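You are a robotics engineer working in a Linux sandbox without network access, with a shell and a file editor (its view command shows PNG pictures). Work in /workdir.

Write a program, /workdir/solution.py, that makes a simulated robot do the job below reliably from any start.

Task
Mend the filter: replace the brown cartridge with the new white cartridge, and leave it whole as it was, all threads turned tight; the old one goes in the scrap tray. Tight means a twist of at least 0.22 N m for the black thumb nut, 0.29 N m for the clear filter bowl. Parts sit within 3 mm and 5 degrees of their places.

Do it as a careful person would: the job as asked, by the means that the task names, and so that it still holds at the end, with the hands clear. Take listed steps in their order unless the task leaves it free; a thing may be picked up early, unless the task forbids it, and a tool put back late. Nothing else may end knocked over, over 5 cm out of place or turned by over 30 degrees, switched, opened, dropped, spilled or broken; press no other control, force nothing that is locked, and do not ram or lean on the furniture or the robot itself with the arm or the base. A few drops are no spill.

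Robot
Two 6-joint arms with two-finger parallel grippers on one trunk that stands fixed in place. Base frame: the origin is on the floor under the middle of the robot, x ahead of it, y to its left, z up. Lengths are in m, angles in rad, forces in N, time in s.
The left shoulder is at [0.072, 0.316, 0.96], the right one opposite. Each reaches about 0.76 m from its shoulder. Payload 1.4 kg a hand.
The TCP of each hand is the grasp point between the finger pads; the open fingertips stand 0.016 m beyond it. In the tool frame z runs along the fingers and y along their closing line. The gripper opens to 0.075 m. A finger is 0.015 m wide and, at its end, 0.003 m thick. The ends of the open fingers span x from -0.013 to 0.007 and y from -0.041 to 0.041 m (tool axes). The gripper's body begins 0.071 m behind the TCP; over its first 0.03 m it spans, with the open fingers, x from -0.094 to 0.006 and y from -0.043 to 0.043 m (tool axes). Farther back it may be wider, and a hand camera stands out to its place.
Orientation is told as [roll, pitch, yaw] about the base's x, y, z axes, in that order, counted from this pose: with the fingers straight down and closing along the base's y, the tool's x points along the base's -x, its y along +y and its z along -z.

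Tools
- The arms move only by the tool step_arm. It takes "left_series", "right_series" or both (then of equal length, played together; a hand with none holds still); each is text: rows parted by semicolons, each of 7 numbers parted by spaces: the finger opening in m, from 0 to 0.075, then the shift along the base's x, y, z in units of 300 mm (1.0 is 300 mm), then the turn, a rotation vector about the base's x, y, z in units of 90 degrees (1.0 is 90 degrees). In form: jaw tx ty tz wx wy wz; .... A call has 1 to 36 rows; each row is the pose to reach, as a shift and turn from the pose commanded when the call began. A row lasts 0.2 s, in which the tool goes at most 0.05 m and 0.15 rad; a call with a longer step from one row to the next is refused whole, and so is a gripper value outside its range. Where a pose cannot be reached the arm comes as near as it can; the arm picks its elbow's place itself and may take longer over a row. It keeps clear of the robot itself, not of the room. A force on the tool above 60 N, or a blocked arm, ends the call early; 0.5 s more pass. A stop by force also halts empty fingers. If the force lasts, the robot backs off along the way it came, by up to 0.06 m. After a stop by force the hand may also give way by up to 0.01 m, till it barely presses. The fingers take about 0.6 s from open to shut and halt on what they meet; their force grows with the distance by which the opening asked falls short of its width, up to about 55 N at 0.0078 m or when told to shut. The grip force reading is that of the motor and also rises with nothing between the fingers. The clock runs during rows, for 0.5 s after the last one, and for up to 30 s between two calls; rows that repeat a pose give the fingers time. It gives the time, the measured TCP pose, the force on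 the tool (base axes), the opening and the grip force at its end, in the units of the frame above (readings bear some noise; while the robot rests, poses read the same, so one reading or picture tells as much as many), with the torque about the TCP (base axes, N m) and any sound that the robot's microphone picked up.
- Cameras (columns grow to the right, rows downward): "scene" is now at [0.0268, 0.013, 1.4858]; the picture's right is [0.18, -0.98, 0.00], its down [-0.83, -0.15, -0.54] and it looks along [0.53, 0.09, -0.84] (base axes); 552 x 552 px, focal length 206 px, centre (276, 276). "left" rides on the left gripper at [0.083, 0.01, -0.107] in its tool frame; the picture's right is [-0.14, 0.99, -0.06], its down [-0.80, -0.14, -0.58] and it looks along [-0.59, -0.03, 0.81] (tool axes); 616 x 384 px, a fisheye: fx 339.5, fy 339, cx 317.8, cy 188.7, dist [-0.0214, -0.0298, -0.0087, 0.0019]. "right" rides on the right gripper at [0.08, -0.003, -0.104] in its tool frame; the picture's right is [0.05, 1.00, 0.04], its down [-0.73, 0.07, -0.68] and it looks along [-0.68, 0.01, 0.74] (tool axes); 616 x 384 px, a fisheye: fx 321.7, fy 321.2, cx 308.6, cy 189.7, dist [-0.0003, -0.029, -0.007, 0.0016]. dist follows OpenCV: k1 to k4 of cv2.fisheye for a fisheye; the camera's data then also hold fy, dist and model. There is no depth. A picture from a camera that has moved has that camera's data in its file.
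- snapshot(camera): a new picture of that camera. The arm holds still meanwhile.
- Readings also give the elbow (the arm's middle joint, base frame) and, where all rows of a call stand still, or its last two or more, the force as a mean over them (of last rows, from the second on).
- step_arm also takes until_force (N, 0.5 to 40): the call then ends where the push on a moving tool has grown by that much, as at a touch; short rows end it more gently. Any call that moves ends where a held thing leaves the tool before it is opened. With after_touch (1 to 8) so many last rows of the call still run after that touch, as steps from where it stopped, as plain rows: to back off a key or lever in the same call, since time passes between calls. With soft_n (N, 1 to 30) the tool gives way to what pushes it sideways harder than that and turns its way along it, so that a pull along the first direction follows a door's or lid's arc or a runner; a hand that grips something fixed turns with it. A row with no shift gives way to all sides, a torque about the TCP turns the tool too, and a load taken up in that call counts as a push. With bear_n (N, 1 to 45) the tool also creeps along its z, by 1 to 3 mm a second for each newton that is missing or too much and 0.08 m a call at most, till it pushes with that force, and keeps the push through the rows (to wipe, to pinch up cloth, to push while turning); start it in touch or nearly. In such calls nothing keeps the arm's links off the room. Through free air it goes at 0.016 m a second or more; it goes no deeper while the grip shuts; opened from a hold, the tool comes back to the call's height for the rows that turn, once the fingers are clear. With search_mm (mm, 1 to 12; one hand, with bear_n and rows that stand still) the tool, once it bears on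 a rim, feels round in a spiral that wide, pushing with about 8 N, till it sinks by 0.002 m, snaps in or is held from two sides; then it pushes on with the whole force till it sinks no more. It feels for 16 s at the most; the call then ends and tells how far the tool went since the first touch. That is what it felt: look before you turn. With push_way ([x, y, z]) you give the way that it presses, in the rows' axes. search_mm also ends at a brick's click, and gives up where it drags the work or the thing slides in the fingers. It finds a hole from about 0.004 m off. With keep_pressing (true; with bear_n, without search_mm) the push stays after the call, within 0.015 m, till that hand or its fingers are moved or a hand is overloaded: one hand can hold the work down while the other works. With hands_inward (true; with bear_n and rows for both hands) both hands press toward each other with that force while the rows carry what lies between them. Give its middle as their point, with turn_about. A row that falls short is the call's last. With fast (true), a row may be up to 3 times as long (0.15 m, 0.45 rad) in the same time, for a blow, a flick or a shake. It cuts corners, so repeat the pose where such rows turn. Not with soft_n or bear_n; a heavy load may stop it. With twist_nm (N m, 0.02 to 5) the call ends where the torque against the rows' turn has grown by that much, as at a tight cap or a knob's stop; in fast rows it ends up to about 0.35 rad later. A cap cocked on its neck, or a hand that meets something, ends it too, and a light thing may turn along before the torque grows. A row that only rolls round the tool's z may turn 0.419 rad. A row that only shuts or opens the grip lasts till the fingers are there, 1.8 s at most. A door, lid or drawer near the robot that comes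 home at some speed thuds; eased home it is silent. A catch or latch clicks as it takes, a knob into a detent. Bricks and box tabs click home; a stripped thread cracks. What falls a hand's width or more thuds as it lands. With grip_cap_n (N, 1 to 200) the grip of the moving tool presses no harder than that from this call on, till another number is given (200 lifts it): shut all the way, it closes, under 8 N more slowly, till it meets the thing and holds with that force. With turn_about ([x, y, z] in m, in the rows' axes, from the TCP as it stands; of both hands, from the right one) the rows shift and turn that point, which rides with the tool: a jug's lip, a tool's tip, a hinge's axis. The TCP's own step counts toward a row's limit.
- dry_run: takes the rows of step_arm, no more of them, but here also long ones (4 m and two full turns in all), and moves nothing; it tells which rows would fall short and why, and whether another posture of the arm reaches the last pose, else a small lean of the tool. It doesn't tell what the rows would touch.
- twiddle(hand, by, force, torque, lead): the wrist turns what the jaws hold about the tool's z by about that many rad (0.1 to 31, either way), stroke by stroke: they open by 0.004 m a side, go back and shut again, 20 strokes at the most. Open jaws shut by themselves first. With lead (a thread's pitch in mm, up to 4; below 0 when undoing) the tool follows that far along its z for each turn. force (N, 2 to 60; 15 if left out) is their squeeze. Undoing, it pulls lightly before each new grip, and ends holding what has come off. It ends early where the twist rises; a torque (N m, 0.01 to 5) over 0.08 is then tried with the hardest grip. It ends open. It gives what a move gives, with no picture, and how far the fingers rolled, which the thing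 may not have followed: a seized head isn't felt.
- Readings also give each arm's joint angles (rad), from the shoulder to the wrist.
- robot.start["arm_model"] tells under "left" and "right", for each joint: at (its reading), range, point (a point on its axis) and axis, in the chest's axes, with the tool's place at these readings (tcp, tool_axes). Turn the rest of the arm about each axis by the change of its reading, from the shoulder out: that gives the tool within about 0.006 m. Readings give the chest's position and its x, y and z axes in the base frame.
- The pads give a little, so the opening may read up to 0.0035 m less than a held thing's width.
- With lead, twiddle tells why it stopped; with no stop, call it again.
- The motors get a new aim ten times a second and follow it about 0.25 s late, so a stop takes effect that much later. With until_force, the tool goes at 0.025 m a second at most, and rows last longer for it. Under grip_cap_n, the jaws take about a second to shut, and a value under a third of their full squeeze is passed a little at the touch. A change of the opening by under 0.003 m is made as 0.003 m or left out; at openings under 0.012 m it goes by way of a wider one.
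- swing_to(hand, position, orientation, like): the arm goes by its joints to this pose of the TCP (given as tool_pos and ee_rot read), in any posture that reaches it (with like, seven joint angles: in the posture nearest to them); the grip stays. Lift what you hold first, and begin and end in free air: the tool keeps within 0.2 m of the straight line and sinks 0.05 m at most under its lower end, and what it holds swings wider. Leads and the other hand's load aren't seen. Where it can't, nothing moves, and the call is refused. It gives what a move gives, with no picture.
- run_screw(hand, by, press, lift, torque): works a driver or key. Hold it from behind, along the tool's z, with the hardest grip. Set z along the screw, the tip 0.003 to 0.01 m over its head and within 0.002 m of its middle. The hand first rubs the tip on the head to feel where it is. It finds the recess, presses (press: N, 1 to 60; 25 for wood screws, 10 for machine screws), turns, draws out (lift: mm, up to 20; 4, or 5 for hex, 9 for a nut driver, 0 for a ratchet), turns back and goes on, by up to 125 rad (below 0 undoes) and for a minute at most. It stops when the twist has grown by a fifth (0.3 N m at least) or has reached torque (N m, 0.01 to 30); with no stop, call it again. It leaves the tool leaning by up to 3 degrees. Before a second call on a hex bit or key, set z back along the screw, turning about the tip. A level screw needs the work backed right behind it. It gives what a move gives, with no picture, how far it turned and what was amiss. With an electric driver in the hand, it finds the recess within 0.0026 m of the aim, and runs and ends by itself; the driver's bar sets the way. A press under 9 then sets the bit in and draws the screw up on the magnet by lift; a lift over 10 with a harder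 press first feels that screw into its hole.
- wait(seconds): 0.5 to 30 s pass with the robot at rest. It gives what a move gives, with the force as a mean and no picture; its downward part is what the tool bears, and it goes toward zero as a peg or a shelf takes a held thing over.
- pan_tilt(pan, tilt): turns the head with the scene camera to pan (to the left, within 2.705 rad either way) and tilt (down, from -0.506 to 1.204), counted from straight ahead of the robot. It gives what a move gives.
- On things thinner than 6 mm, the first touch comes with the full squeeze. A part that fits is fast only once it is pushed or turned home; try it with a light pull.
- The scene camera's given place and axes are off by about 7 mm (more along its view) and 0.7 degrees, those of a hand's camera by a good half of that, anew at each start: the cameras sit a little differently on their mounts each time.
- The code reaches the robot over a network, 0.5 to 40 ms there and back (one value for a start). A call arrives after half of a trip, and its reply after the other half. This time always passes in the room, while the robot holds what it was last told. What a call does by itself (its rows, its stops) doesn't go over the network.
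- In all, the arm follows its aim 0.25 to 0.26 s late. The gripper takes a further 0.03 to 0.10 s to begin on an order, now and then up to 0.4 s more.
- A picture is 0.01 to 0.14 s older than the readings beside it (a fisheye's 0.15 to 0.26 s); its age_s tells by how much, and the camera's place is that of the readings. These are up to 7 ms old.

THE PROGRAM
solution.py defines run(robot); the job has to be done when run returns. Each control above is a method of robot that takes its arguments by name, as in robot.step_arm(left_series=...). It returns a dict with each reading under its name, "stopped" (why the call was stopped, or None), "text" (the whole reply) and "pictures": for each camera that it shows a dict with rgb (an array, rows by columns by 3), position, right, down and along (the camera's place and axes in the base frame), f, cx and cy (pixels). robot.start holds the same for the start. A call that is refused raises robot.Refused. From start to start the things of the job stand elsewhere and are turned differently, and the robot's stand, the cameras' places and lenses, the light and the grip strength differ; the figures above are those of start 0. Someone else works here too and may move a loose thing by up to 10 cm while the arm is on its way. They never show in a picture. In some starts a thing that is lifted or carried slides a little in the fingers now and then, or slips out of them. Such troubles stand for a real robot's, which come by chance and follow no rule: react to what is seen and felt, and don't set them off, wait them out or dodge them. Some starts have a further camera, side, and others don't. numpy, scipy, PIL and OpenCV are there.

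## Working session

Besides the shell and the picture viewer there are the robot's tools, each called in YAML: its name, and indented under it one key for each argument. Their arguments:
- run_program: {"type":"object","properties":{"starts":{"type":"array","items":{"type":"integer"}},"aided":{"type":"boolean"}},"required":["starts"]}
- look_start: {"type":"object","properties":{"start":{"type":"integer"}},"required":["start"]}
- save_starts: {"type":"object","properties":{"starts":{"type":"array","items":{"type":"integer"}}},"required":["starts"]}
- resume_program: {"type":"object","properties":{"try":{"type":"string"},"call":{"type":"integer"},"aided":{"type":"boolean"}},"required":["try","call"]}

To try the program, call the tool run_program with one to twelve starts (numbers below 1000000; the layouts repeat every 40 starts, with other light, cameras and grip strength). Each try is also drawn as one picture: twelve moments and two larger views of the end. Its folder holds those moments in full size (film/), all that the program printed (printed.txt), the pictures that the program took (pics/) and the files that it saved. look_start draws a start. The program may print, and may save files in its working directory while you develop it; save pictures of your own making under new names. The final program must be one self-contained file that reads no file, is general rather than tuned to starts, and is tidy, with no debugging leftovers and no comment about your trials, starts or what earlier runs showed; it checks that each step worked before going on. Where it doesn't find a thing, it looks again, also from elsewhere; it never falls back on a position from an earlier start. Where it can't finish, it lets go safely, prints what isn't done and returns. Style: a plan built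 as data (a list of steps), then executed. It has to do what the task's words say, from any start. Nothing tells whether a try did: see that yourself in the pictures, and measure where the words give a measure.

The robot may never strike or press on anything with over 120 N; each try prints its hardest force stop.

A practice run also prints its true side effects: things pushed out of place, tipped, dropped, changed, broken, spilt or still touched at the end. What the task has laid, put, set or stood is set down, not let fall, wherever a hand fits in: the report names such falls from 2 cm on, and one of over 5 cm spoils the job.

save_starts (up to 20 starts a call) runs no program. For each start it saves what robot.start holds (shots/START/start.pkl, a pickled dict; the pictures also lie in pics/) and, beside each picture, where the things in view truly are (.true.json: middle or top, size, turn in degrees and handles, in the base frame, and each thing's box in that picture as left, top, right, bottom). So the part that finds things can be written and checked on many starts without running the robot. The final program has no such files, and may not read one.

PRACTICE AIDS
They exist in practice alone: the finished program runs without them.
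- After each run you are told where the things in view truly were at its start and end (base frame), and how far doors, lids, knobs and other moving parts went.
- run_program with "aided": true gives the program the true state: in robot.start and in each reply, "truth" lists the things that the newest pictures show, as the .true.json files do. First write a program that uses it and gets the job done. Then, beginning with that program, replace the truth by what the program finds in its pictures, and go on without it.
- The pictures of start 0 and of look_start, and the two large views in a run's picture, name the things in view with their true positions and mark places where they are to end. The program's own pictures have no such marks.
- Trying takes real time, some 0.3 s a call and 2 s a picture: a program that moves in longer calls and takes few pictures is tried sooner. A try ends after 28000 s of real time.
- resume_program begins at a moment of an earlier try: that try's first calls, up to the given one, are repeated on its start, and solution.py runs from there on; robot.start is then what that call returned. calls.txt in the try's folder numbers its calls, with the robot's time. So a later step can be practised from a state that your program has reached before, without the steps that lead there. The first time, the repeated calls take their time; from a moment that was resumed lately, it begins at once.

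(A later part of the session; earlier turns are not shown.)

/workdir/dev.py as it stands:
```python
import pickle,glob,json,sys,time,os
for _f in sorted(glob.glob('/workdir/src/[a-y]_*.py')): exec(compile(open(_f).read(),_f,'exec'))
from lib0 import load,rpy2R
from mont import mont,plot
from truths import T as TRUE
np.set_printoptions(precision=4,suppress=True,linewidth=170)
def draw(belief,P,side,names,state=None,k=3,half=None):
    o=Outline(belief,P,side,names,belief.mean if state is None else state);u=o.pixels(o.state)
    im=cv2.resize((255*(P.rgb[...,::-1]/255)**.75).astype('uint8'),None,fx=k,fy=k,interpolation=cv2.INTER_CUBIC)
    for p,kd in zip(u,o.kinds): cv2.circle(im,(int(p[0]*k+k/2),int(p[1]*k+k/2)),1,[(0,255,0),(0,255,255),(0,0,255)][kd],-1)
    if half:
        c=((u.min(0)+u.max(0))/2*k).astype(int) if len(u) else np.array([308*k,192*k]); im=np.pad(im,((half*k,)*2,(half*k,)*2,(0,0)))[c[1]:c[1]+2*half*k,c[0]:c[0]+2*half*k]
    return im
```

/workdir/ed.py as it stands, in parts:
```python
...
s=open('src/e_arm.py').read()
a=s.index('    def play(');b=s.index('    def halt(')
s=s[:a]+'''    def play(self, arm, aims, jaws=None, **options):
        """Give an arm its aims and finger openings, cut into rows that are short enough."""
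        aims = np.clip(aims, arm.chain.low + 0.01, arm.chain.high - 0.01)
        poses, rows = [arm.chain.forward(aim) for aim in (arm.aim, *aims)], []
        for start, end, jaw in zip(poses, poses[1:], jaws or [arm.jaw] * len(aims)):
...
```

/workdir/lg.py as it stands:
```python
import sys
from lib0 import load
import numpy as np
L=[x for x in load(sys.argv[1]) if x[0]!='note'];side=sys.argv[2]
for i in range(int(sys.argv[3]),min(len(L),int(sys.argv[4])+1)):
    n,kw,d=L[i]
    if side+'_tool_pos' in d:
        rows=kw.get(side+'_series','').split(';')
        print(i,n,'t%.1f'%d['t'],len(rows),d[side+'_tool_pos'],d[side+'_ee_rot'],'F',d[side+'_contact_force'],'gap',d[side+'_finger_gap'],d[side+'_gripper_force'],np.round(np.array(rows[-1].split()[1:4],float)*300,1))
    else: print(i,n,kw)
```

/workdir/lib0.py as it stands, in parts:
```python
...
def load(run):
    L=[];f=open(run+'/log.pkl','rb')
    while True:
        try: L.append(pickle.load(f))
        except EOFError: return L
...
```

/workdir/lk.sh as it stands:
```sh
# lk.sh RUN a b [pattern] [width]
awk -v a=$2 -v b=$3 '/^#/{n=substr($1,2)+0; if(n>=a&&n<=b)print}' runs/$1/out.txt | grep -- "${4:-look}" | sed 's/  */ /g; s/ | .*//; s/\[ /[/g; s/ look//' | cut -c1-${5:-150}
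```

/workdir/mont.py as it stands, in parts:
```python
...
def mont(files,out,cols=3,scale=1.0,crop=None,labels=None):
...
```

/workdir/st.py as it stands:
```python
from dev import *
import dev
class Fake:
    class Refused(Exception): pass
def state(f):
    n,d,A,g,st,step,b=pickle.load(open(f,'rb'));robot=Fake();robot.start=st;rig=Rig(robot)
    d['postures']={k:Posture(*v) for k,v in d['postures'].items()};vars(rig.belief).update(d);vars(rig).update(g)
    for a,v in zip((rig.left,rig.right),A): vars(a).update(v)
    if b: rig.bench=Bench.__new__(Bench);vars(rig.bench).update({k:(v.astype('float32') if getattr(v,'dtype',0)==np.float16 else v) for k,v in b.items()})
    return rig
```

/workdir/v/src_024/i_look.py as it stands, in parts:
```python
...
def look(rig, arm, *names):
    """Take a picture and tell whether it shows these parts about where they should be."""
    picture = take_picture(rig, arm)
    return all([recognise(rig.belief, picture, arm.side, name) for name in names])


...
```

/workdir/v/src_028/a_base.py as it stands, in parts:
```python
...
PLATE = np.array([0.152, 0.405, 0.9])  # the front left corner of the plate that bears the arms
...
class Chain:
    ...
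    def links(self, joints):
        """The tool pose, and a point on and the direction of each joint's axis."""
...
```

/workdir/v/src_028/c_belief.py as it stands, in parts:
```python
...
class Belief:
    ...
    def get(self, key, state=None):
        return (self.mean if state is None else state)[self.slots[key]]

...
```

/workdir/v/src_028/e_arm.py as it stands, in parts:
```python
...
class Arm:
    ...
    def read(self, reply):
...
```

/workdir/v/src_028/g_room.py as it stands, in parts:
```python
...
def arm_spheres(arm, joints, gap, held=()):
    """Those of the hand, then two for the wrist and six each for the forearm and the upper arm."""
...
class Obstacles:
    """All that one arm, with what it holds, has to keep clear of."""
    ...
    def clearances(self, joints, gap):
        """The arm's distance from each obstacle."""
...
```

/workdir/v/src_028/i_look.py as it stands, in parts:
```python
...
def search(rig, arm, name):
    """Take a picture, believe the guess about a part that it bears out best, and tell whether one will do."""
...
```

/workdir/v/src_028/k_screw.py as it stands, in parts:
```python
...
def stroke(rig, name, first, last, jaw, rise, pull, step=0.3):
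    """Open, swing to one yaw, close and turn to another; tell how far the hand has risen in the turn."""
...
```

```bash
cd /workdir && ./lk.sh 028_start0 296 352 . 230 | grep -v "twist" | head -40; grep "choose_station\|choose_parking\|tray" runs/028_start0/out.txt
```

```text
#308 t693 l head 0.74/453 [0.3 -2.1 -0.9] new[0.3 -0.0] nut[102.5] || head [0.413, 0.284, 0.798] y-6 t0
#308 t693 l nut 0.72/72 [-0.0 -0.0 0.0] || nut [0.413, 0.284, 0.852] y41 t0
#309 t693 r head 0.60/483 [1.4 0.3 -0.0] new[0.3 -0.0] nut[102.6] || head [0.413, 0.284, 0.798] y-6 t0
#309 t693 r nut 0.66/52 [0.1 0.0 -0.0] || nut [0.413, 0.284, 0.852] y41 t0
#309 t693 STEP 11 screw the bowl on tight real 1671 cpu 57 size 1.016 table 0.7387
#309 t693 choose_grip bowl -> [-1.7058 0. ]
#311 t701 l bowl 0.64/203 [0.2 0.1 0.2] || bowl [0.503, 0.346, 0.79] y-152 t0
#313 t704 l bowl 0.66/243 [-0.7 -0.4 0.2] || bowl [0.503, 0.346, 0.79] y-152 t0
#316 t707 l bowl 0.66/235 [-0.2 0.2 -0.1] hand [4.0 0.0 -79.1 -3.0 1.4] head [90.4 61.1 14.6 0.4 10.6] || bowl [0.501, 0.346, 0.805] y-152 t1
#319 t719 l bowl 0.33/232 0.70/215 [0.0 -0.1 7.2] hand [4.4 -0.1 -86.3 -3.7 -7.7] head [-21.1 15.8 119.0 63.4 67.5] || bowl [0.393, 0.298, 0.91] y33 t5
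#319 t719 l head 0.18/432 0.75/436 [9.4 -13.3 -2.4] new[0.3 -0.0] nut[102.6] || head [0.424, 0.276, 0.798] y-7 t0
#322 t725 TROUBLE Trouble("something is in the left hand's way") reach<centre_over_head<start_thread<screw_on || head [0.433, 0.27, 0.799] y-8 t0
#324 t727 l bowl 0.70/221 [0.3 -0.0 -0.5] hand [4.1 -0.1 -85.7 -3.7 -8.4] head [8.9 -4.5 129.6 -1.0 -25.7] || bowl [0.431, 0.271, 0.92] y33 t2
#324 t727 take_stock -> None
#325 t727 l bowl 0.70/221 [0.0 0.0 -0.0] hand [4.0 -0.1 -85.7 -3.8 -8.7] head [8.9 -4.5 129.6 -0.7 -25.8] || bowl [0.431, 0.271, 0.92] y33 t2
#327 t729 l bowl 0.65/226 [-0.1 -0.0 -0.0] hand [4.1 -0.2 -85.7 -3.7 -7.9] head [1.3 -0.7 131.3 -1.1 -4.7] || bowl [0.425, 0.274, 0.922] y31 t1
#327 t729 l head 0.60/362 [4.7 -8.5 -1.4] new[0.3 -0.0] nut[102.6] || head [0.433, 0.27, 0.799] y-7 t0
#330 t732 l bowl 0.69/225 [0.0 -0.0 0.1] hand [4.2 -0.2 -86.1 -3.9 -8.6] head [1.1 -0.4 128.0 0.5 -5.5] || bowl [0.429, 0.27, 0.92] y31 t1
#330 t732 l head 0.63/327 [0.0 -2.6 -0.1] new[0.3 -0.0] nut[102.6] || head [0.433, 0.27, 0.799] y-7 t0
#331 t732 r bowl 0.68/27 [-0.1 -1.0 -1.0] hand [4.2 -0.2 -86.0 -3.7 -6.5] head [-1.3 -0.3 128.1 -1.3 -1.2] || bowl [0.428, 0.271, 0.92] y31 t1
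#331 t732 r head 0.58/471 [-0.5 -1.5 1.1] new[0.3 -0.0] nut[102.6] || head [0.433, 0.27, 0.799] y-7 t0
#334 t737 l bowl 0.59/141 [-0.0 -0.0 -0.0] hand [4.2 -0.2 -86.0 -3.0 -6.3] head [-0.2 -0.7 52.0 -1.3 1.5] || bowl [0.428, 0.271, 0.843] y43 t1
#334 t737 l head 0.53/401 0.60/404 [1.7 -3.5 -0.9] new[0.3 -0.1] nut[102.6] || head [0.433, 0.27, 0.799] y-7 t0
#335 t737 r bowl 0.52/167 0.53/165 [-0.5 -0.4 -0.4] hand [4.1 -0.2 -85.6 -4.7 -5.0] head [-4.0 0.3 51.6 -1.2 6.0] || bowl [0.428, 0.271, 0.843] y43 t1
#335 t737 r head 0.52/351 0.54/351 [0.2 0.2 0.2] new[0.3 -0.1] nut[102.6] || head [0.432, 0.27, 0.799] y-7 t0
#342 t748 l bowl 0.61/146 [-0.0 -0.0 -0.0] hand [4.1 -0.1 -85.5 -5.0 -4.2] head [1.2 -1.3 51.9 -1.8 -3.9] || bowl [0.432, 0.269, 0.842] y43 t1
#342 t748 l head 0.52/418 0.55/410 [-0.0 -1.1 -0.5] new[0.3 -0.1] nut[102.7] || head [0.432, 0.271, 0.799] y-7 t0
#343 t748 r bowl 0.48/145 0.50/143 [-0.0 -0.2 -0.0] hand [4.0 -0.1 -85.4 -4.2 -3.8] head [0.0 -1.5 51.5 -1.1 -1.0] || bowl [0.432, 0.269, 0.842] y43 t1
#343 t748 r head 0.58/340 [-0.1 0.2 0.3] new[0.3 -0.1] nut[102.7] || head [0.432, 0.271, 0.799] y-7 t0
#346 t756 l bowl 0.50/154 0.51/154 [-0.1 0.7 0.1] hand [4.2 0.8 -85.5 0.5 -3.3] head [0.5 -0.8 44.0 -5.3 -4.1] || bowl [0.431, 0.27, 0.834] y-37 t0
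#346 t756 l head 0.57/452 [0.1 -0.6 0.5] new[0.3 -0.1] nut[102.7] || head [0.431, 0.27, 0.798] y-7 t0
#347 t756 r bowl 0.50/145 0.49/146 [-0.6 0.2 -0.1] hand [4.0 0.9 -85.5 1.6 2.8] head [0.3 -0.2 44.4 -7.4 2.9] || bowl [0.431, 0.27, 0.834] y-37 t0
#347 t756 r head 0.56/370 [0.1 -0.1 0.2] new[0.3 -0.1] nut[102.7] || head [0.431, 0.27, 0.798] y-7 t0
#347 t756 TROUBLE Trouble('the bowl has not sunk onto its thread') start_thread<screw_on || head [0.431, 0.27, 0.798] y-7 t0
#5 t9 STEP 1 take a closer look at the filter and the scrap tray real 9 cpu 1 size 1.000 table 0.7400
#15 t27   tray [0.4698 0.1324] [0.4931 0.1353] || [0.473, 0.138, 0.752]
#15 t27   choose_station -> [0.416  0.292  0.743  0.     0.     3.0794]
#91 t198   choose_parking nut -> [0.416  0.4    0.7416]
#91 t198   choose_parking bowl -> [0.512  0.34   0.7416]
#135 t326   choose_parking nut -> [0.416  0.412  0.7418]
#151 t354 STEP 7 put the brown cartridge in the scrap tray real 950 cpu 27 size 1.012 table 0.7419
#153 t358   tray [0.4931 0.1353] [0.4858 0.1244] || [0.473, 0.138, 0.752]
#170 t383   tray [0.4858 0.1244] [0.483  0.1277] || [0.473, 0.138, 0.752]
#175 t397   choose_parking new -> [0.416  0.004  0.7409]
#372 t796   choose_parking nut -> [0.416  0.4    0.7379]
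#372 t796   choose_parking bowl -> [0.392  0.496  0.7379]
```

```bash
cd /workdir && python lg.py runs/028_start21 left 102 118;python lg.py runs/028_start21 right 107 112; grep "^#1[01][0-9] " runs/028_start21/out.txt | grep "TROUBLE" | cut -c150-500;  ./lk.sh 028_start21 135 190 . 170 | head; python - <<'E'
from lib0 import load
L=load('runs/028_start21');k=0
for n,kw,d in L[1:]:
    if n=='note': continue
    k+=1
    if 96<=k<=112 and d.get('truth'): print(k,n,[(t['name'][:12],t['centre'],t['yaw'],t.get('tilt')) for t in d['truth'] if 'bowl' in t['name'] or 'head' in t['name']])
E
```

```text
102 step_arm t199.5 18 [0.3755, 0.1485, 0.8569] [0.016, -0.004, 1.311] F [6.6, -2.5, -3.5] gap 0.0543 56.9 [ 4.7 -3.4 13.1]
103 snapshot {'camera': 'left'}
104 step_arm t206.3 18 [0.3757, 0.1497, 0.858] [0.014, -0.009, 1.316] F [8.4, -3.0, -1.9] gap 0.0541 57.1 [0.7 1.1 1.2]
105 step_arm t208.1 18 [0.3753, 0.1496, 0.8575] [0.018, -0.011, 1.314] F [0.2, -0.1, 0.0] gap 0.072 0.1 [-0.2  0.1  0.7]
106 swing_to t208.8 1 [0.3753, 0.1496, 0.8575] [0.018, -0.011, 1.314] F [1.0, 0.1, 0.0] gap 0.072 0.1 []
107 step_arm t213.5 18 [0.3777, 0.1484, 0.8628] [0.001, 0.0, 1.318] F [7.8, -3.6, -0.7] gap 0.0538 57.3 [ 4.7 -3.1 12.8]
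108 step_arm t215.3 6 [0.3744, 0.1482, 0.8665] [0.019, -0.004, 1.314] F [-0.4, 0.7, -5.8] gap 0.0538 56.6 [ 1.8 -1.5 10.8]
109 step_arm t216.4 3 [0.3748, 0.1503, 0.8571] [0.018, 0.0, 1.321] F [-0.2, -0.6, 2.2] gap 0.0538 57.1 [ -9.5   5.8 -32.1]
110 step_arm t220.8 18 [0.3732, 0.1462, 0.8599] [0.019, 0.021, 1.178] F [-3.2, 0.6, 0.0] gap 0.0538 47.5 [ 6.8 -5.8 21.7]
111 wait t222.3 1 [0.372, 0.1466, 0.8597] [0.019, 0.021, 1.147] F [-4.9, 0.6, -1.8] gap 0.0538 46.9 []
112 step_arm t223.1 1 [0.3708, 0.1478, 0.86] [0.019, 0.023, 1.119] F [-6.2, 0.7, -1.8] gap 0.0538 46.9 [ 0.2 -0.   0.3]
113 step_arm t223.8 1 [0.3706, 0.1479, 0.86] [0.017, 0.022, 1.109] F [-2.9, 0.3, -1.3] gap 0.0658 0.1 [0. 0. 0.]
114 step_arm t225.7 7 [0.3717, 0.1479, 0.9092] [0.019, 0.023, 1.089] F [-1.6, 0.0, -3.7] gap 0.0658 0.0 [ 1.8  0.3 60.1]
115 step_arm t226.5 1 [0.3716, 0.1479, 0.9092] [0.019, 0.023, 1.089] F [-1.8, 0.3, -4.4] gap 0.0658 0.0 []
116 step_arm t227.4 1 [0.3716, 0.1479, 0.9092] [0.019, 0.023, 1.089] F [-0.9, -0.1, -4.3] gap 0.0658 0.1 []
117 step_arm t229.3 1 [0.3716, 0.1479, 0.9092] [0.019, 0.023, 1.089] F [-0.9, -0.2, -4.2] gap 0.0658 0.1 []
118 step_arm t234.5 23 [0.3224, 0.2976, 1.2964] [1.171, -1.541, -1.18] F [-1.9, -2.5, -4.7] gap 0.0658 0.1 [-57.2 156.7 388.8]
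107 step_arm t213.5 1 [0.3971, 0.1031, 0.7748] [0.592, 0.342, -0.914] F [-0.1, 0.0, 0.2] gap 0.0242 59.0 []
108 step_arm t215.3 1 [0.3971, 0.1031, 0.7748] [0.592, 0.342, -0.914] F [-0.7, -1.2, 1.0] gap 0.0242 59.2 []
109 step_arm t216.4 1 [0.3967, 0.1036, 0.7752] [0.593, 0.344, -0.909] F [0.6, -1.3, 1.1] gap 0.0242 59.2 []
110 step_arm t220.8 1 [0.4043, 0.1041, 0.7783] [0.623, 0.329, -0.909] F [0.6, -0.3, -0.4] gap 0.0 45.7 []
111 wait t222.3 1 [0.4044, 0.1041, 0.7783] [0.625, 0.329, -0.909] F [-0.9, -0.6, 0.7] gap 0.0 44.9 []
112 step_arm t223.1 1 [0.4044, 0.1041, 0.7783] [0.625, 0.329, -0.909] F [-0.6, 0.1, -0.8] gap 0.0 45.3 []
e<<lambda><unscrew<take_off || head [0.374, 0.146, 0.796] y13 t3 | nut [0.375, 0.149, 0.848] y-147 t3 | bowl [0.375, 0.148, 0.831] y-77 t3 | old [0.375, 0.148, 0.812] y13 t3 | new [0.521, -0.101, 0.775] y-9 t0
#136 t257 r head 0.60/417 [-1.0 -0.2 -0.5] old[-0.0 0.1] nut[103.3] bowl[44.2] || head [0.37, 0.145, 0.794] y7 t0
#139 t261 r head 0.56/544 [0.9 -1.5 0.5] old[-0.1 0.1] nut[103.3] bowl[44.2] || head [0.37, 0.145, 0.794] y7 t0
#145 t269 TROUBLE Trouble('the port is not between the fingers') hold_head<take_off || head [0.37, 0.145, 0.794] y7 t0
#149 t274 take_stock -> None
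#151 t275 r head 0.60/417 [-0.4 -0.1 0.2] old[-0.1 0.1] nut[103.3] bowl[44.2] || head [0.37, 0.145, 0.794] y7 t0
#154 t279 r head 0.56/538 [1.1 0.7 -0.6] old[-0.1 0.0] nut[103.3] bowl[44.2] || head [0.37, 0.145, 0.794] y7 t0
#160 t288 TROUBLE Trouble('the port is not between the fingers') hold_head<take_off || head [0.37, 0.145, 0.794] y7 t0
#164 t293 take_stock -> None
#166 t294 r head 0.61/427 [-0.6 -0.0 0.1] old[-0.1 0.0] nut[103.3] bowl[44.2] || head [0.37, 0.145, 0.794] y7 t0
#168 t297 r head 0.57/542 [0.8 -0.2 0.1] old[-0.1 0.0] nut[103.3] bowl[44.2] || head [0.37, 0.145, 0.794] y7 t0
96 step_arm [('brass filter', [0.377, 0.153, 0.794], -62.0, 0), ('clear filter', [0.377, 0.153, 0.827], -140.0, 0)]
97 step_arm [('brass filter', [0.377, 0.153, 0.794], -62.0, 0), ('clear filter', [0.377, 0.153, 0.827], -140.0, 0)]
98 swing_to [('brass filter', [0.377, 0.153, 0.794], -62.0, 0), ('clear filter', [0.377, 0.153, 0.827], -140.0, 0)]
99 step_arm [('brass filter', [0.377, 0.154, 0.794], -62.0, 0), ('clear filter', [0.377, 0.154, 0.828], -54.0, 0)]
100 step_arm [('brass filter', [0.377, 0.154, 0.794], -62.0, 0), ('clear filter', [0.377, 0.154, 0.828], -54.0, 0)]
101 swing_to [('brass filter', [0.377, 0.154, 0.794], -62.0, 0), ('clear filter', [0.377, 0.154, 0.828], -54.0, 0)]
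102 step_arm [('brass filter', [0.377, 0.154, 0.794], -62.0, 0), ('clear filter', [0.377, 0.154, 0.829], 32.0, 0)]
103 snapshot [('brass filter', [0.377, 0.154, 0.794], -62.0, 0), ('clear filter', [0.377, 0.154, 0.829], 32.0, 0)]
104 step_arm [('brass filter', [0.377, 0.153, 0.794], -62.0, 0), ('clear filter', [0.377, 0.153, 0.829], 117.0, 0)]
105 step_arm [('brass filter', [0.377, 0.153, 0.794], -62.0, 0), ('clear filter', [0.377, 0.153, 0.829], 117.0, 0)]
106 swing_to [('brass filter', [0.377, 0.153, 0.794], -62.0, 0), ('clear filter', [0.377, 0.153, 0.829], 117.0, 0)]
107 step_arm [('brass filter', [0.377, 0.153, 0.794], -62.0, 0), ('clear filter', [0.379, 0.152, 0.835], -155.0, 1)]
108 step_arm [('brass filter', [0.377, 0.153, 0.794], -62.0, 0), ('clear filter', [0.377, 0.153, 0.838], -155.0, 0)]
109 step_arm [('brass filter', [0.377, 0.154, 0.794], -62.0, 0), ('clear filter', [0.376, 0.154, 0.829], -155.0, 0)]
110 step_arm [('brass filter', [0.374, 0.146, 0.796], 13.0, 3), ('clear filter', [0.375, 0.148, 0.831], -77.0, 3)]
111 wait [('brass filter', [0.373, 0.147, 0.796], 11.0, 3), ('clear filter', [0.374, 0.149, 0.831], -79.0, 3)]
112 step_arm [('brass filter', [0.372, 0.147, 0.796], 10.0, 3), ('clear filter', [0.372, 0.149, 0.831], -81.0, 3)]
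```

```bash
cd /workdir && ./lk.sh 028_start8 52 112 . 190 | grep -v "twist" | sed 's/old\[[^]]*\] //' | head -32; for r in runs/02[4-8]*; do grep "stroke\|comes_off" $r/out.txt | awk '/stroke/{r=$0; sub(/.*rise /,"",r); sub(/ .*/,"",r); p3=p2; p2=p; p=r} /comes_off/{printf "%s %s,%s,%s %s; ", $4,p3,p2,p,$NF}'; done; echo
```

```text
#52 t92 r head 0.68/355 [0.8 -3.5 -1.0] nut[103.0] bowl[34.4] || head [0.428, 0.243, 0.797] y159 t0
#54 t95 r head 0.61/521 [-0.0 1.4 0.5] nut[103.0] bowl[34.4] || head [0.428, 0.243, 0.797] y159 t0
#62 t105 r head 0.57/678 [-0.3 -0.4 0.2] nut[103.1] bowl[34.4] || head [0.429, 0.243, 0.797] y158 t0
#65 t109 TROUBLE Trouble('the port is not between the fingers') hold_head || head [0.429, 0.243, 0.797] y158 t0
#69 t114 take_stock -> None
#71 t115 r head 0.65/391 [-0.5 -0.2 -1.1] nut[103.1] bowl[34.4] || head [0.428, 0.242, 0.797] y159 t0
#73 t118 r head 0.63/520 [0.4 -0.0 0.5] nut[103.1] bowl[34.4] || head [0.428, 0.242, 0.797] y159 t0
#78 t124 r head 0.58/667 [-0.7 -0.1 0.1] nut[103.1] bowl[34.4] || head [0.428, 0.243, 0.797] y159 t0
#81 t128 TROUBLE Trouble('the port is not between the fingers') hold_head || head [0.428, 0.242, 0.797] y159 t0
#85 t133 take_stock -> None
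#87 t135 r head 0.66/393 [0.4 0.5 -0.5] nut[103.1] bowl[34.4] || head [0.428, 0.242, 0.797] y160 t0
#92 t141 r head 0.62/535 [-0.4 -0.3 -0.4] nut[103.1] bowl[34.4] || head [0.428, 0.242, 0.797] y160 t0
#97 t147 r head 0.56/614 [0.3 -1.1 0.3] nut[103.1] bowl[34.4] || head [0.428, 0.243, 0.797] y159 t0
#97 t147 STEP 4 unscrew the bowl and set it aside real 215 cpu 16 size 0.999 table 0.7432
#99 t151 l head 0.61/497 [17.0 3.3 0.0] nut[103.1] bowl[34.4] || head [0.428, 0.243, 0.798] y159 t0
#99 t151 TROUBLE Trouble('the filter has moved') seen_grip<straddle<unscrew<take_off || head [0.428, 0.243, 0.798] y159 t0
#103 t157 take_stock -> None
#105 t159 search l head True 9 first 0.52/351 top 0.52/357 0.52/351 0.52/351 0.52/351 table [0.42 0.251 0. 0. 0. 2.809] || head [0.428, 0.243, 0.798] y159 t0
#107 t164 l head 0.61/520 [0.4 -0.3 0.1] nut[103.1] bowl[34.4] || head [0.428, 0.243, 0.798] y159 t0
#109 t166 l head 0.60/630 [0.0 0.3 0.1] nut[103.1] bowl[34.4] || head [0.428, 0.243, 0.798] y159 t0
#110 t173 stroke bowl 0.13>1.66 jaw 0.0 gap 54.8 rise 0.6 lag6 24 Tz -0.12 gf 50.1 off [0.7 -1.2] R [-0.2 -0.1 0.1 -0.3 1.6 -0.4] [24.8]
#111 t173 l head 0.59/649 [1.3 -0.4 -0.7] nut[103.1] bowl[35.2] || head [0.428, 0.242, 0.798] y159 t0
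#112 t179 stroke bowl 0.13>1.66 jaw 49.7 gap 55.0 rise 2.3 lag6 31 Tz -0.13 gf 48.5 off [-0.4 0.4] R [-0.1 -1.0 -0.0 -4.1 1.4 -2.3] [24.8]
bowl 1.5,1.7,6.7 True; bowl ,1.9,5.6 False; bowl 1.9,5.6,6.6 False; bowl 5.6,6.6,6.2 False; bowl 6.6,6.2,6.0 False; bowl 6.2,6.0,6.2 False; bowl 6.0,6.2,6.5 False; bowl 6.2,6.5,12.0 True; nut 6.5,12.0,4.7 False; nut 12.0,4.7,4.5 False; nut 4.7,4.5,5.1 False; nut 3.9,3.8,16.7 True; bowl 2.3,2.1,8.5 True; nut 2.2,2.6,9.8 True; bowl 2.1,2.2,7.6 True; bowl ,2.3,5.1 False; bowl 4.3,4.0,11.3 True; nut 4.2,3.8,4.8 False; nut 3.8,4.8,4.8 False; nut 4.4,3.9,4.5 False; nut 3.6,4.2,4.7 False; nut 3.7,4.0,13.7 True; bowl 1.8,1.2,8.1 True; nut 3.8,2.6,8.9 True; bowl 0.2,-0.1,14.3 True; nut 0.4,1.1,11.0 True; bowl 2.1,4.3,4.8 True; bowl 2.0,2.2,8.5 True; nut 1.6,2.2,10.4 True; bowl 0.3,1.0,6.5 True; nut 1.2,1.3,9.4 True; bowl ,1.2,5.6 False; bowl 1.2,5.6,5.3 False; bowl 5.6,5.3,5.0 False; bowl 5.0,4.4,4.6 False; bowl 4.4,4.6,5.3 False; bowl 4.6,5.3,5.5 False; bowl 5.3,5.5,5.6 False; bowl 5.5,5.6,5.1 False; bowl 5.6,5.1,5.6 False; bowl 5.6,4.4,5.5 False; bowl 4.4,5.5,9.1 True; nut 3.4,3.4,10.1 True; bowl ,0.5,4.8 False; bowl 0.5,4.8,5.5 False; bowl 4.8,5.5,5.9 False; bowl 5.5,5.9,5.0 False; bowl 5.9,5.0,5.2 False; bowl 5.0,5.2,5.3 False; bowl 5.2,5.3,6.1 False; bowl 5.3,6.1,4.7 False; bowl 6.1,4.7,10.7 True; nut 3.4,3.4,13.0 True; bowl 4.2,4.1,7.8 True; nut 3.7,3.6,4.6 False; nut 4.3,3.6,4.8 False; nut 4.4,3.2,9.6 True; bowl 2.1,2.6,6.6 True; nut 1.6,2.3,8.9 True; bowl 1.0,1.2,5.2 False; bowl 1.7,2.2,7.6 True; nut 2.2,1.7,8.5 True; bowl ,-1.7,4.9 False; bowl -1.7,4.9,5.5 False; bowl 4.9,5.5,5.6 False; bowl 5.5,5.6,5.0 False; bowl 5.6,5.0,5.6 False; bowl 5.0,5.6,4.9 False; bowl 5.6,4.9,4.7 False; bowl 4.9,4.7,5.2 False; bowl 4.7,5.2,5.2 False; bowl 5.2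,5.2,5.0 False; bowl 5.2,5.0,5.5 False; bowl 5.0,5.5,9.1 True; nut 0.7,0.1,8.1 True; bowl 2.6,2.5,9.9 True; nut 2.7,2.2,13.4 True; bowl 1.2,1.4,5.6 True; nut 2.4,2.3,13.8 True; bowl 3.5,3.5,4.7 False; bowl 3.5,4.7,9.9 True; bowl 1.1,2.1,4.5 True; nut 0.8,1.5,11.7 True; 
```

```bash
cd /workdir && python - <<'E'
from lib0 import load
import glob,re
for r in sorted(glob.glob('runs/02[4-8]*')):
    T=open(r+'/out.txt').read();M=re.findall(r'#(\d+) t\d+   stroke[^\n]*rise (\S+)[^\n]*\n(?:[^\n]*look[^\n]*\n)?#\d+ t\d+   comes_off (\w+) -> (\w+)',T)
    if not M: continue
    L=[x for x in load(r) if x[0]!='note'];n0=int(re.search(r'#(\d+)',T)[1]);o=[]
    for n,rise,nm,res in M:
        n=int(n)-n0;z=lambda k,s='left':L[k][2][s+'_tool_pos'][2]*1e3
        o.append('%s%s%.1f'%(nm[0],'+' if res=='True' else ' ',z(n+1)-z(n)))
    print(r[5:],', '.join(o))
E
python lg.py runs/028_start8 right 55 66 | cut -c1-130;  python lg.py runs/028_start8 right 92 97| cut -c1-130
```

```text
024_start0 b+5.4
024_start1 b 0.2, b 0.3, b 0.8, b 0.2, b 0.2, b 0.4, b+7.4, n 0.2, n 0.5, n 0.7, n+12.9
024_start23 b+8.1, n+8.0
025_start0 b+6.0
025_start1 b 0.4, b+4.9, n 0.8, n 2.4, n -0.1, n 0.6, n+9.0
025_start14 b+5.4, n+7.9
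025_start31 b+15.8, n+16.1
025_start7 b+21.1
027_start0 b+6.5, n+8.8
027_start31 b+5.5, n+8.1
027_start37 b 0.1, b 0.1, b 0.1, b 0.5, b 0.2, b 0.0, b 0.1, b 0.2, b 0.2, b 0.4, b+4.0, n+6.2
027_start5 b -0.1, b 1.9, b 0.0, b 0.0, b -0.1, b 0.0, b -0.5, b 0.5, b+4.7, n+10.3
027_start7 b+4.7, n 0.3, n 0.9, n+7.2
028_start0 b+6.3, n+8.1
028_start21 b 3.7
028_start3 b+7.1, n+7.4
028_start37 b 0.0, b 0.2, b 0.2, b -0.1, b -0.2, b 0.2, b -0.2, b 0.2, b 0.3, b 0.5, b 0.0, b+7.2, n+9.3
028_start4 b+9.8, n+11.2
028_start6 b+5.1, n+7.0
028_start7 b 0.1, b+6.4
028_start8 b+5.9, n+9.2
55 step_arm t96.7 4 [0.3629, 0.2479, 0.7867] [-0.527, 0.264, 2.581] F [-5.7, -16.3, 0.7] gap 0.036 0.0 [ 4.1  3.9 -4.9]
56 step_arm t98.1 4 [0.3636, 0.2488, 0.7871] [-0.534, 0.262, 2.58] F [1.2, 5.5, 0.8] gap 0.036 0.0 [ 0.4 -4.   3.4]
57 step_arm t99.4 4 [0.3621, 0.2457, 0.7825] [-0.522, 0.265, 2.583] F [2.6, 7.9, -0.5] gap 0.036 0.1 [-3.4 -1.3 -1.8]
58 step_arm t100.8 4 [0.363, 0.2469, 0.7854] [-0.525, 0.263, 2.582] F [-4.7, -9.5, 0.0] gap 0.036 0.0 [4.2 2.8 8.5]
59 step_arm t102.9 8 [0.3772, 0.254, 0.767] [-0.533, 0.263, 2.576] F [-5.6, -15.2, 1.6] gap 0.036 0.0 [ 11.8   4.  -32.3]
60 step_arm t103.8 1 [0.3771, 0.254, 0.7667] [-0.531, 0.264, 2.578] F [-6.6, -14.9, 3.6] gap 0.0306 50.1 [0. 0. 0.]
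61 step_arm t105.1 1 [0.3773, 0.2545, 0.7673] [-0.534, 0.264, 2.577] F [-6.3, -15.1, 3.5] gap 0.0356 0.1 [0. 0. 0.]
62 snapshot {'camera': 'right'}
63 step_arm t107.1 4 [0.3737, 0.2571, 0.7668] [-0.536, 0.26, 2.56] F [-1.0, -5.5, 1.1] gap 0.0356 0.0 [-9.   4.3  0.9]
64 step_arm t108.1 1 [0.3735, 0.2569, 0.7665] [-0.534, 0.26, 2.558] F [-2.3, -8.8, 2.1] gap 0.0306 50.3 [0. 0. 0.]
65 step_arm t108.8 1 [0.3747, 0.2566, 0.767] [-0.534, 0.26, 2.558] F [-1.9, -2.0, 0.0] gap 0.0306 49.8 [4.6 2.2 9.5]
66 wait t110.4 1 [0.3749, 0.2566, 0.767] [-0.534, 0.26, 2.558] F [-1.3, -5.1, 1.4] gap 0.0306 50.7 []
92 snapshot {'camera': 'right'}
93 step_arm t143.1 4 [0.3624, 0.2457, 0.7856] [-0.523, 0.261, 2.6] F [-4.9, -14.6, 1.4] gap 0.0356 0.0 [  4.3  -7.1 -26.1]
94 step_arm t145.3 8 [0.3739, 0.2539, 0.767] [-0.531, 0.26, 2.586] F [-6.1, -15.2, 2.8] gap 0.0356 0.1 [ 12.9   7.3 -20.7]
95 step_arm t146.2 1 [0.3738, 0.2538, 0.7667] [-0.529, 0.262, 2.59] F [-6.3, -14.1, 2.3] gap 0.0248 50.1 [0. 0. 0.]
96 step_arm t147.0 1 [0.3735, 0.2542, 0.7674] [-0.529, 0.26, 2.59] F [-4.6, -11.7, 0.0] gap 0.0248 50.1 [-2.2  5.1 12.2]
97 snapshot {'camera': 'right'}
```

```bash
cd /workdir && python - <<'E'
from mont import *
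r='runs/028_start8/'
mont([r+f for f in('fit0054.jpg','fit0062.jpg','fit0078.jpg','fit0097.jpg')],'v/a.png',2,1,(350,100,950,600))
E
```

```text
(no output)
```

View /workdir/v/a.png

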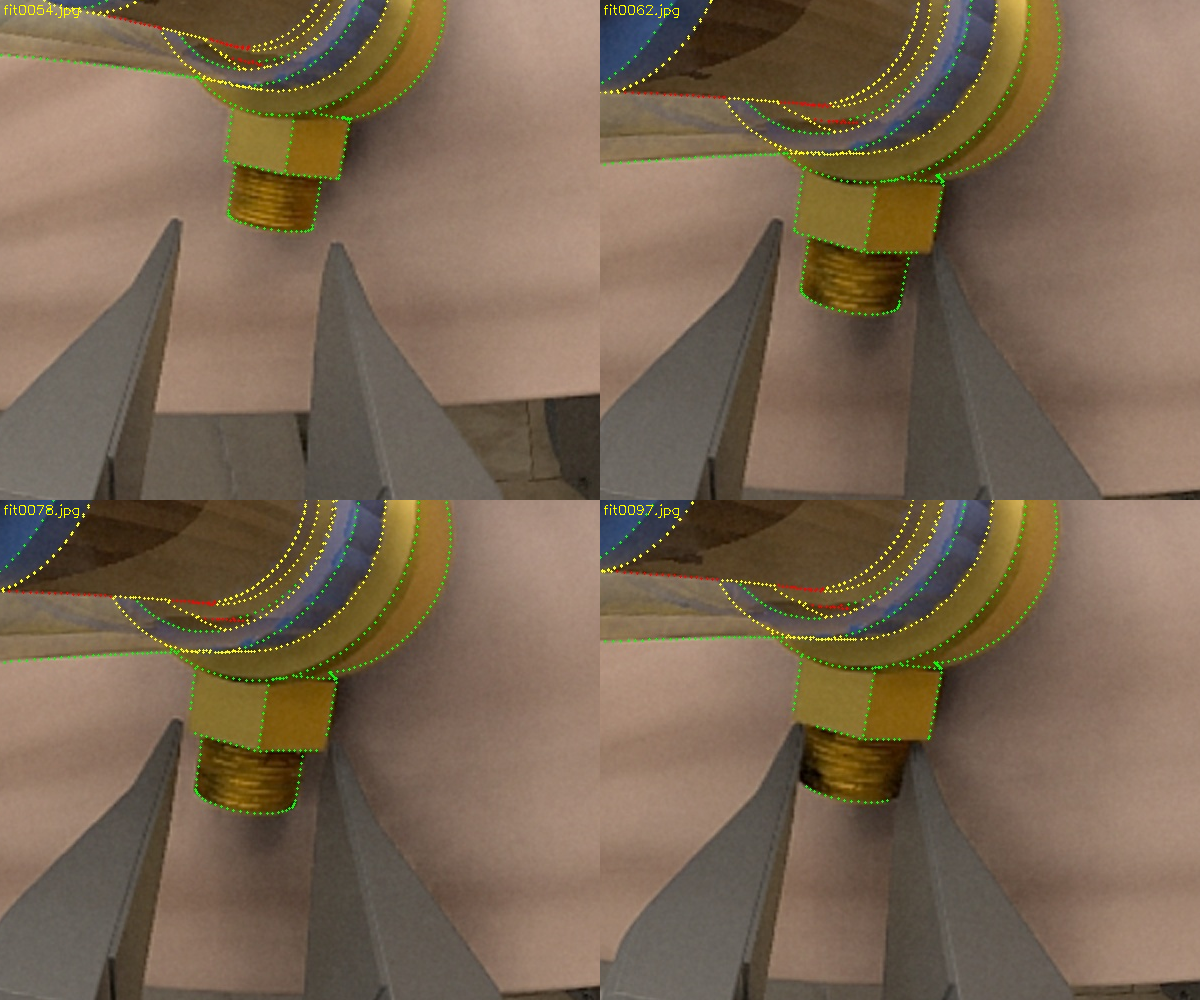

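```bash
cd /workdir && cat > solution.py <<'E'
import numpy as np
def run(robot):
    def show(tag,r):
        T={t['name'][:5]:t for t in r.get('truth') or []}
        print(tag,r['left_tool_pos'],r['left_ee_rot'][2],'Tz',r['left_torque'][2],'Fz',r['left_contact_force'][2],[(k,T[k]['centre'],T[k]['yaw']) for k in('brass','clear') if k in T],r['stopped'] or '',[l for l in r['text'].split('\n') if 'heard' in l])
    robot.snapshot(camera='left')
    for a in [.12]*3+[-.36,-.2,-.2,-.2,-.2,.2,.2,.2,.2,.2,.12]:
        show(a,robot.step_arm(left_series=';'.join(['0.049 0 0 0 0 0 %f'%(a/1.5708)]*3)))
    for z in [.004]*3:
        show('up',robot.step_arm(left_series=';'.join(['0.049 0 0 %f 0 0 0'%(z/.3)]*3)))
E
```

```text
(no output)
```

resume_program:
  try: "028_start21"
  call: 109
  aided: true

```text
start 21: the program ran to its end; ended at 236 s after 18 calls; force stops 0; side effects: filter head is still touched; filter bowl is still touched; picture: runs/029_start21/film.png
truly, at the start (base frame, m): brass filter head middle [0.433, 0.367, 0.794], turned -25.0 degrees; white cartridge middle [0.521, -0.101, 0.775], turned -9.0 degrees; black thumb nut middle [0.433, 0.367, 0.847], turned 175.0 degrees; clear filter bowl middle [0.433, 0.367, 0.82], turned 33.0 degrees; brown cartridge middle [0.433, 0.367, 0.81], turned -25.0 degrees; scrap tray top [0.483, 0.228, 0.742], turned -65.0 degrees; scrap tray middle [0.483, 0.228, 0.751], turned -65.0 degrees; filter parts tray middle [0.579, -0.017, 0.745], turned -86.0 degrees
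truly, at the end (base frame, m): brass filter head middle [0.375, 0.153, 0.794], turned -60.0 degrees; white cartridge middle [0.521, -0.101, 0.775], turned -9.0 degrees; black thumb nut middle [0.376, 0.153, 0.847], turned 140.0 degrees; clear filter bowl middle [0.376, 0.153, 0.83], turned -140.0 degrees; brown cartridge middle [0.376, 0.153, 0.81], turned -60.0 degrees; scrap tray middle [0.483, 0.228, 0.751], turned -65.0 degrees; filter parts tray middle [0.579, -0.017, 0.745], turned -86.0 degrees; filter leaflet middle [0.713, 0.405, 0.865], turned -98.0 degrees
0.12 [0.3755, 0.15, 0.8568] 1.38 Tz -0.52 Fz 5.7 [('brass', [0.377, 0.154, 0.794], -62.0), ('clear', [0.377, 0.154, 0.829], -152.0)]  []
0.12 [0.3731, 0.1477, 0.8567] 1.463 Tz -0.8 Fz 5.3 [('brass', [0.374, 0.152, 0.794], -58.0), ('clear', [0.374, 0.152, 0.829], -149.0)]  []
0.12 [0.3712, 0.1455, 0.8565] 1.546 Tz -1.1 Fz 5.9 [('brass', [0.371, 0.149, 0.794], -54.0), ('clear', [0.371, 0.149, 0.829], -145.0)]  []
-0.36 [0.3719, 0.1471, 0.8564] 1.347 Tz 0.12 Fz 3.0 [('brass', [0.374, 0.152, 0.794], -58.0), ('clear', [0.373, 0.151, 0.829], -156.0)]  []
-0.2 [0.3714, 0.1472, 0.8566] 1.15 Tz 0.12 Fz 2.5 [('brass', [0.374, 0.152, 0.794], -58.0), ('clear', [0.374, 0.151, 0.829], -167.0)]  []
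-0.2 [0.3709, 0.1486, 0.8566] 0.96 Tz 0.13 Fz 2.8 [('brass', [0.374, 0.152, 0.794], -58.0), ('clear', [0.374, 0.152, 0.829], -178.0)]  []
-0.2 [0.3701, 0.1494, 0.8567] 0.761 Tz 0.09 Fz 2.7 [('brass', [0.374, 0.152, 0.794], -58.0), ('clear', [0.374, 0.152, 0.829], 171.0)]  []
-0.2 [0.37, 0.1501, 0.8569] 0.557 Tz 0.13 Fz 2.1 [('brass', [0.374, 0.153, 0.794], -58.0), ('clear', [0.373, 0.152, 0.829], 159.0)]  []
0.2 [0.3722, 0.1493, 0.8572] 0.695 Tz -0.14 Fz 5.4 [('brass', [0.375, 0.152, 0.794], -59.0), ('clear', [0.375, 0.152, 0.829], 167.0)]  []
0.2 [0.3728, 0.1487, 0.857] 0.896 Tz -0.07 Fz 5.6 [('brass', [0.375, 0.152, 0.794], -59.0), ('clear', [0.375, 0.152, 0.829], 178.0)]  []
0.2 [0.3738, 0.1486, 0.8568] 1.089 Tz -0.13 Fz 5.7 [('brass', [0.375, 0.152, 0.794], -59.0), ('clear', [0.375, 0.152, 0.829], -171.0)]  []
0.2 [0.3743, 0.1486, 0.8567] 1.29 Tz -0.12 Fz 5.2 [('brass', [0.375, 0.153, 0.794], -60.0), ('clear', [0.375, 0.152, 0.829], -159.0)]  []
0.2 [0.3752, 0.1483, 0.8567] 1.498 Tz -0.1 Fz 5.7 [('brass', [0.375, 0.153, 0.794], -60.0), ('clear', [0.376, 0.153, 0.829], -147.0)]  []
0.12 [0.3756, 0.1484, 0.8567] 1.616 Tz -0.12 Fz 5.3 [('brass', [0.375, 0.153, 0.794], -60.0), ('clear', [0.376, 0.153, 0.83], -141.0)]  []
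up [0.3755, 0.1482, 0.8568] 1.623 Tz -0.1 Fz 3.0 [('brass', [0.375, 0.153, 0.794], -60.0), ('clear', [0.376, 0.153, 0.83], -140.0)]  []
up [0.3756, 0.1488, 0.857] 1.626 Tz -0.07 Fz 0.8 [('brass', [0.375, 0.153, 0.794], -60.0), ('clear', [0.376, 0.153, 0.83], -140.0)]  []
up [0.3748, 0.1484, 0.8572] 1.629 Tz -0.04 Fz -1.2 [('brass', [0.375, 0.153, 0.794], -60.0), ('clear', [0.376, 0.153, 0.83], -140.0)]  []
```

```bash
cd /workdir
ls runs/028_start37/x*.pkl; ./lk.sh 028_start37 108 128 . 190| grep -v stroke; ./lk.sh 028_start37 211 221 . 190; python lg.py runs/028_start37 right 212 221 | cut -c1-140; python - <<'E'
from st import *
for f in ('x220','x232','x244'):
    rig=state('runs/028_start37/%s.pkl'%f);R=rig.right;o=Obstacles(rig,R);print(R.joints,o.clearances(R.joints,R.gap))
    S=arm_spheres(R,R.joints,R.gap);x,y,z,r=S.T;d=np.maximum(np.maximum(x - PLATE[0], np.abs(y) - PLATE[1]), z - PLATE[2] - 0.005)-r;i=d[:-6].argmin();print(i,len(S),S[i])
    print(R.chain.links(R.joints)[1].round(3).tolist())
E
```

```text
runs/028_start37/x120.pkl
runs/028_start37/x220.pkl
runs/028_start37/x232.pkl
runs/028_start37/x244.pkl
runs/028_start37/x256.pkl
runs/028_start37/x268.pkl
runs/028_start37/x280.pkl
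#109 t219 l bowl 0.59/143 [1.4 0.1 4.1] hand [1.6 0.2 -79.2 1.5 -0.8] head [3.7 -1.3 55.5 0.5 -9.6] || bowl [0.462, 0.085, 0.834] y87 t1
#109 t219 comes_off bowl -> True
#109 t219 choose_parking nut -> [0.512 0.172 0.7323]
#109 t219 choose_parking bowl -> [0.452 0.16 0.7323]
#111 t223 l bowl 0.63/202 [-0.1 -0.0 0.8] hand [1.6 0.1 -80.0 0.4 2.2] head [-1.7 1.6 123.2 4.4 6.8] || bowl [0.458, 0.087, 0.903] y87 t1
#111 t223 choose_yaw bowl -> 0.8573
#113 t227 l bowl 0.64/198 [-0.0 -0.0 0.1] hand [1.7 0.1 -80.1 -0.2 2.5] head [-8.7 68.7 28.8 -12.8 1.0] || bowl [0.452, 0.156, 0.81] y60 t2
#120 t239 lower bowl -> 0.0225
#120 t239 TROUBLE Trouble('something lies where the bowl is to stand') set_down<shift_part<take_off || head [0.46, 0.089, 0.787] y-72 t0
#125 t244 l bowl 0.15/163 0.15/159 FAIL [0.0 0.0 0.0] hand [1.7 0.1 -80.1 -0.2 2.5] head [8.1 89.4 28.2 49.0 -58.1] || bowl [0.458, 0.163, 0.814] y62 t27
#125 t244 take_stock -> None
#125 t244 choose_parking nut -> [0.512 0.172 0.7324]
#125 t244 choose_parking bowl -> [0.464 0.148 0.7324]
#126 t249 choose_yaw bowl -> -1.2527
#128 t257 lower bowl -> -0.0003
#211 t479 tray [0.3363 -0.1753] [0.3363 -0.1719] || [0.325, -0.161, 0.745]
#211 t479 STEP 8 put the white cartridge on the rod real 1349 cpu 53 size 0.963 table 0.7329
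#214 t489 search r new False 21 first 0.25/125 top 0.36/50 0.31/59 0.30/118 0.28/60 table [0.112 -0.476 0.009 0. 0. 0. ] || new [0.106, -0.473, 0.769] y-30 t0
#216 t496 search r new True 21 first 0.59/111 top 0.59/111 0.32/43 0.27/55 0.25/72 table [0.115 -0.476 0. 0. 0. 0. ] || new [0.106, -0.473, 0.769] y-30 t0
#217 t501 TEXT None ["right hand out of reach, approached as far as the arm can: row 9 (row 9: the arm would meet the robot's body; short by 0.005 m and 0.017 rad)"]
#219 t503 TEXT None ["right hand out of reach, approached as far as the arm can: row 1 (row 1: the arm would meet the robot's body; short by 0.006 m and 0.017 rad)"]
#220 t503 TROUBLE Trouble('the right arm has fallen short') send<send<play<follow<travel<face<find<recover<fitting_arm<fit_cartridge || head [0.46, 0.088, 0.787] y-74 t0
212 step_arm t483.0 1 [0.3145, -0.3014, 1.3095] [-3.028, -1.534, 3.028] F [-0.7, 1.9, -3.7] gap 0.0357 0.0 []
213 step_arm t488.8 26 [0.0735, -0.4038, 0.9504] [0.068, -0.126, -1.047] F [0.1, 0.0, 3.7] gap 0.0749 0.0 [-238.9  -95.5 -363.9]
214 snapshot {'camera': 'right'}
215 step_arm t496.1 10 [0.0249, -0.4196, 0.9963] [-0.024, -0.192, -0.532] F [3.8, 0.9, -3.8] gap 0.0749 0.0 [-48.7 -22.5  54.1]
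216 snapshot {'camera': 'right'}
217 step_arm t501.3 12 [0.1098, -0.4648, 0.8772] [0.053, 0.061, -0.922] F [-1.0, -0.8, 2.1] gap 0.0749 0.0 [  84.9  -40.  -133.4]
218 swing_to t502.0 1 [0.1104, -0.4666, 0.8768] [0.051, 0.052, -0.927] F [-0.2, -0.5, 0.2] gap 0.0749 0.1 []
219 step_arm t502.7 4 [0.1109, -0.4667, 0.8766] [0.051, 0.052, -0.925] F [-1.1, -1.9, 1.1] gap 0.0749 0.0 [ 0.8  3.3 -9.4]
220 swing_to t503.4 1 [0.1107, -0.4667, 0.8766] [0.051, 0.052, -0.925] F [-0.1, 0.4, 0.3] gap 0.0749 0.1 []
221 wait t504.9 1 [0.1107, -0.4667, 0.8766] [0.051, 0.052, -0.925] F [-0.2, 0.2, -0.3] gap 0.0749 0.2 []
[-1.2301 -0.0592  2.3198  0.946   1.5384 -0.3049] [0.1253 0.2161 0.1163 0.2908 0.0696 0.0281 0.5471 0.5862 0.5788 0.3153 0.066  0.6842 0.6688 0.0431]
5 47 [ 0.153  -0.4481  0.9323  0.015 ]
[[0.06, -0.3, 0.919], [0.067, -0.319, 0.96], [0.061, -0.304, 1.224], [0.137, -0.518, 1.114], [0.149, -0.551, 1.037], [0.136, -0.511, 1.005]]
[-1.2199 -0.0699  2.3267  0.9439  1.5377 -0.2948] [0.1252 0.2132 0.1162 0.2882 0.0736 0.0256 0.5442 0.5832 0.5758 0.3122 0.066  0.681  0.6655 0.0406]
5 47 [ 0.1545 -0.4456  0.9324  0.015 ]
[[0.06, -0.3, 0.919], [0.067, -0.319, 0.96], [0.06, -0.302, 1.223], [0.139, -0.515, 1.115], [0.151, -0.548, 1.038], [0.138, -0.509, 1.006]]
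[-1.2183 -0.0653  2.3224  0.9511  1.5364 -0.2965] [0.1251 0.2122 0.1161 0.2872 0.0743 0.0248 0.5454 0.5817 0.5743 0.3108 0.0661 0.6798 0.6644 0.04  ]
5 47 [ 0.1549 -0.4448  0.9327  0.015 ]
[[0.06, -0.3, 0.919], [0.067, -0.319, 0.96], [0.061, -0.303, 1.223], [0.139, -0.516, 1.115], [0.151, -0.549, 1.038], [0.138, -0.509, 1.006]]
```

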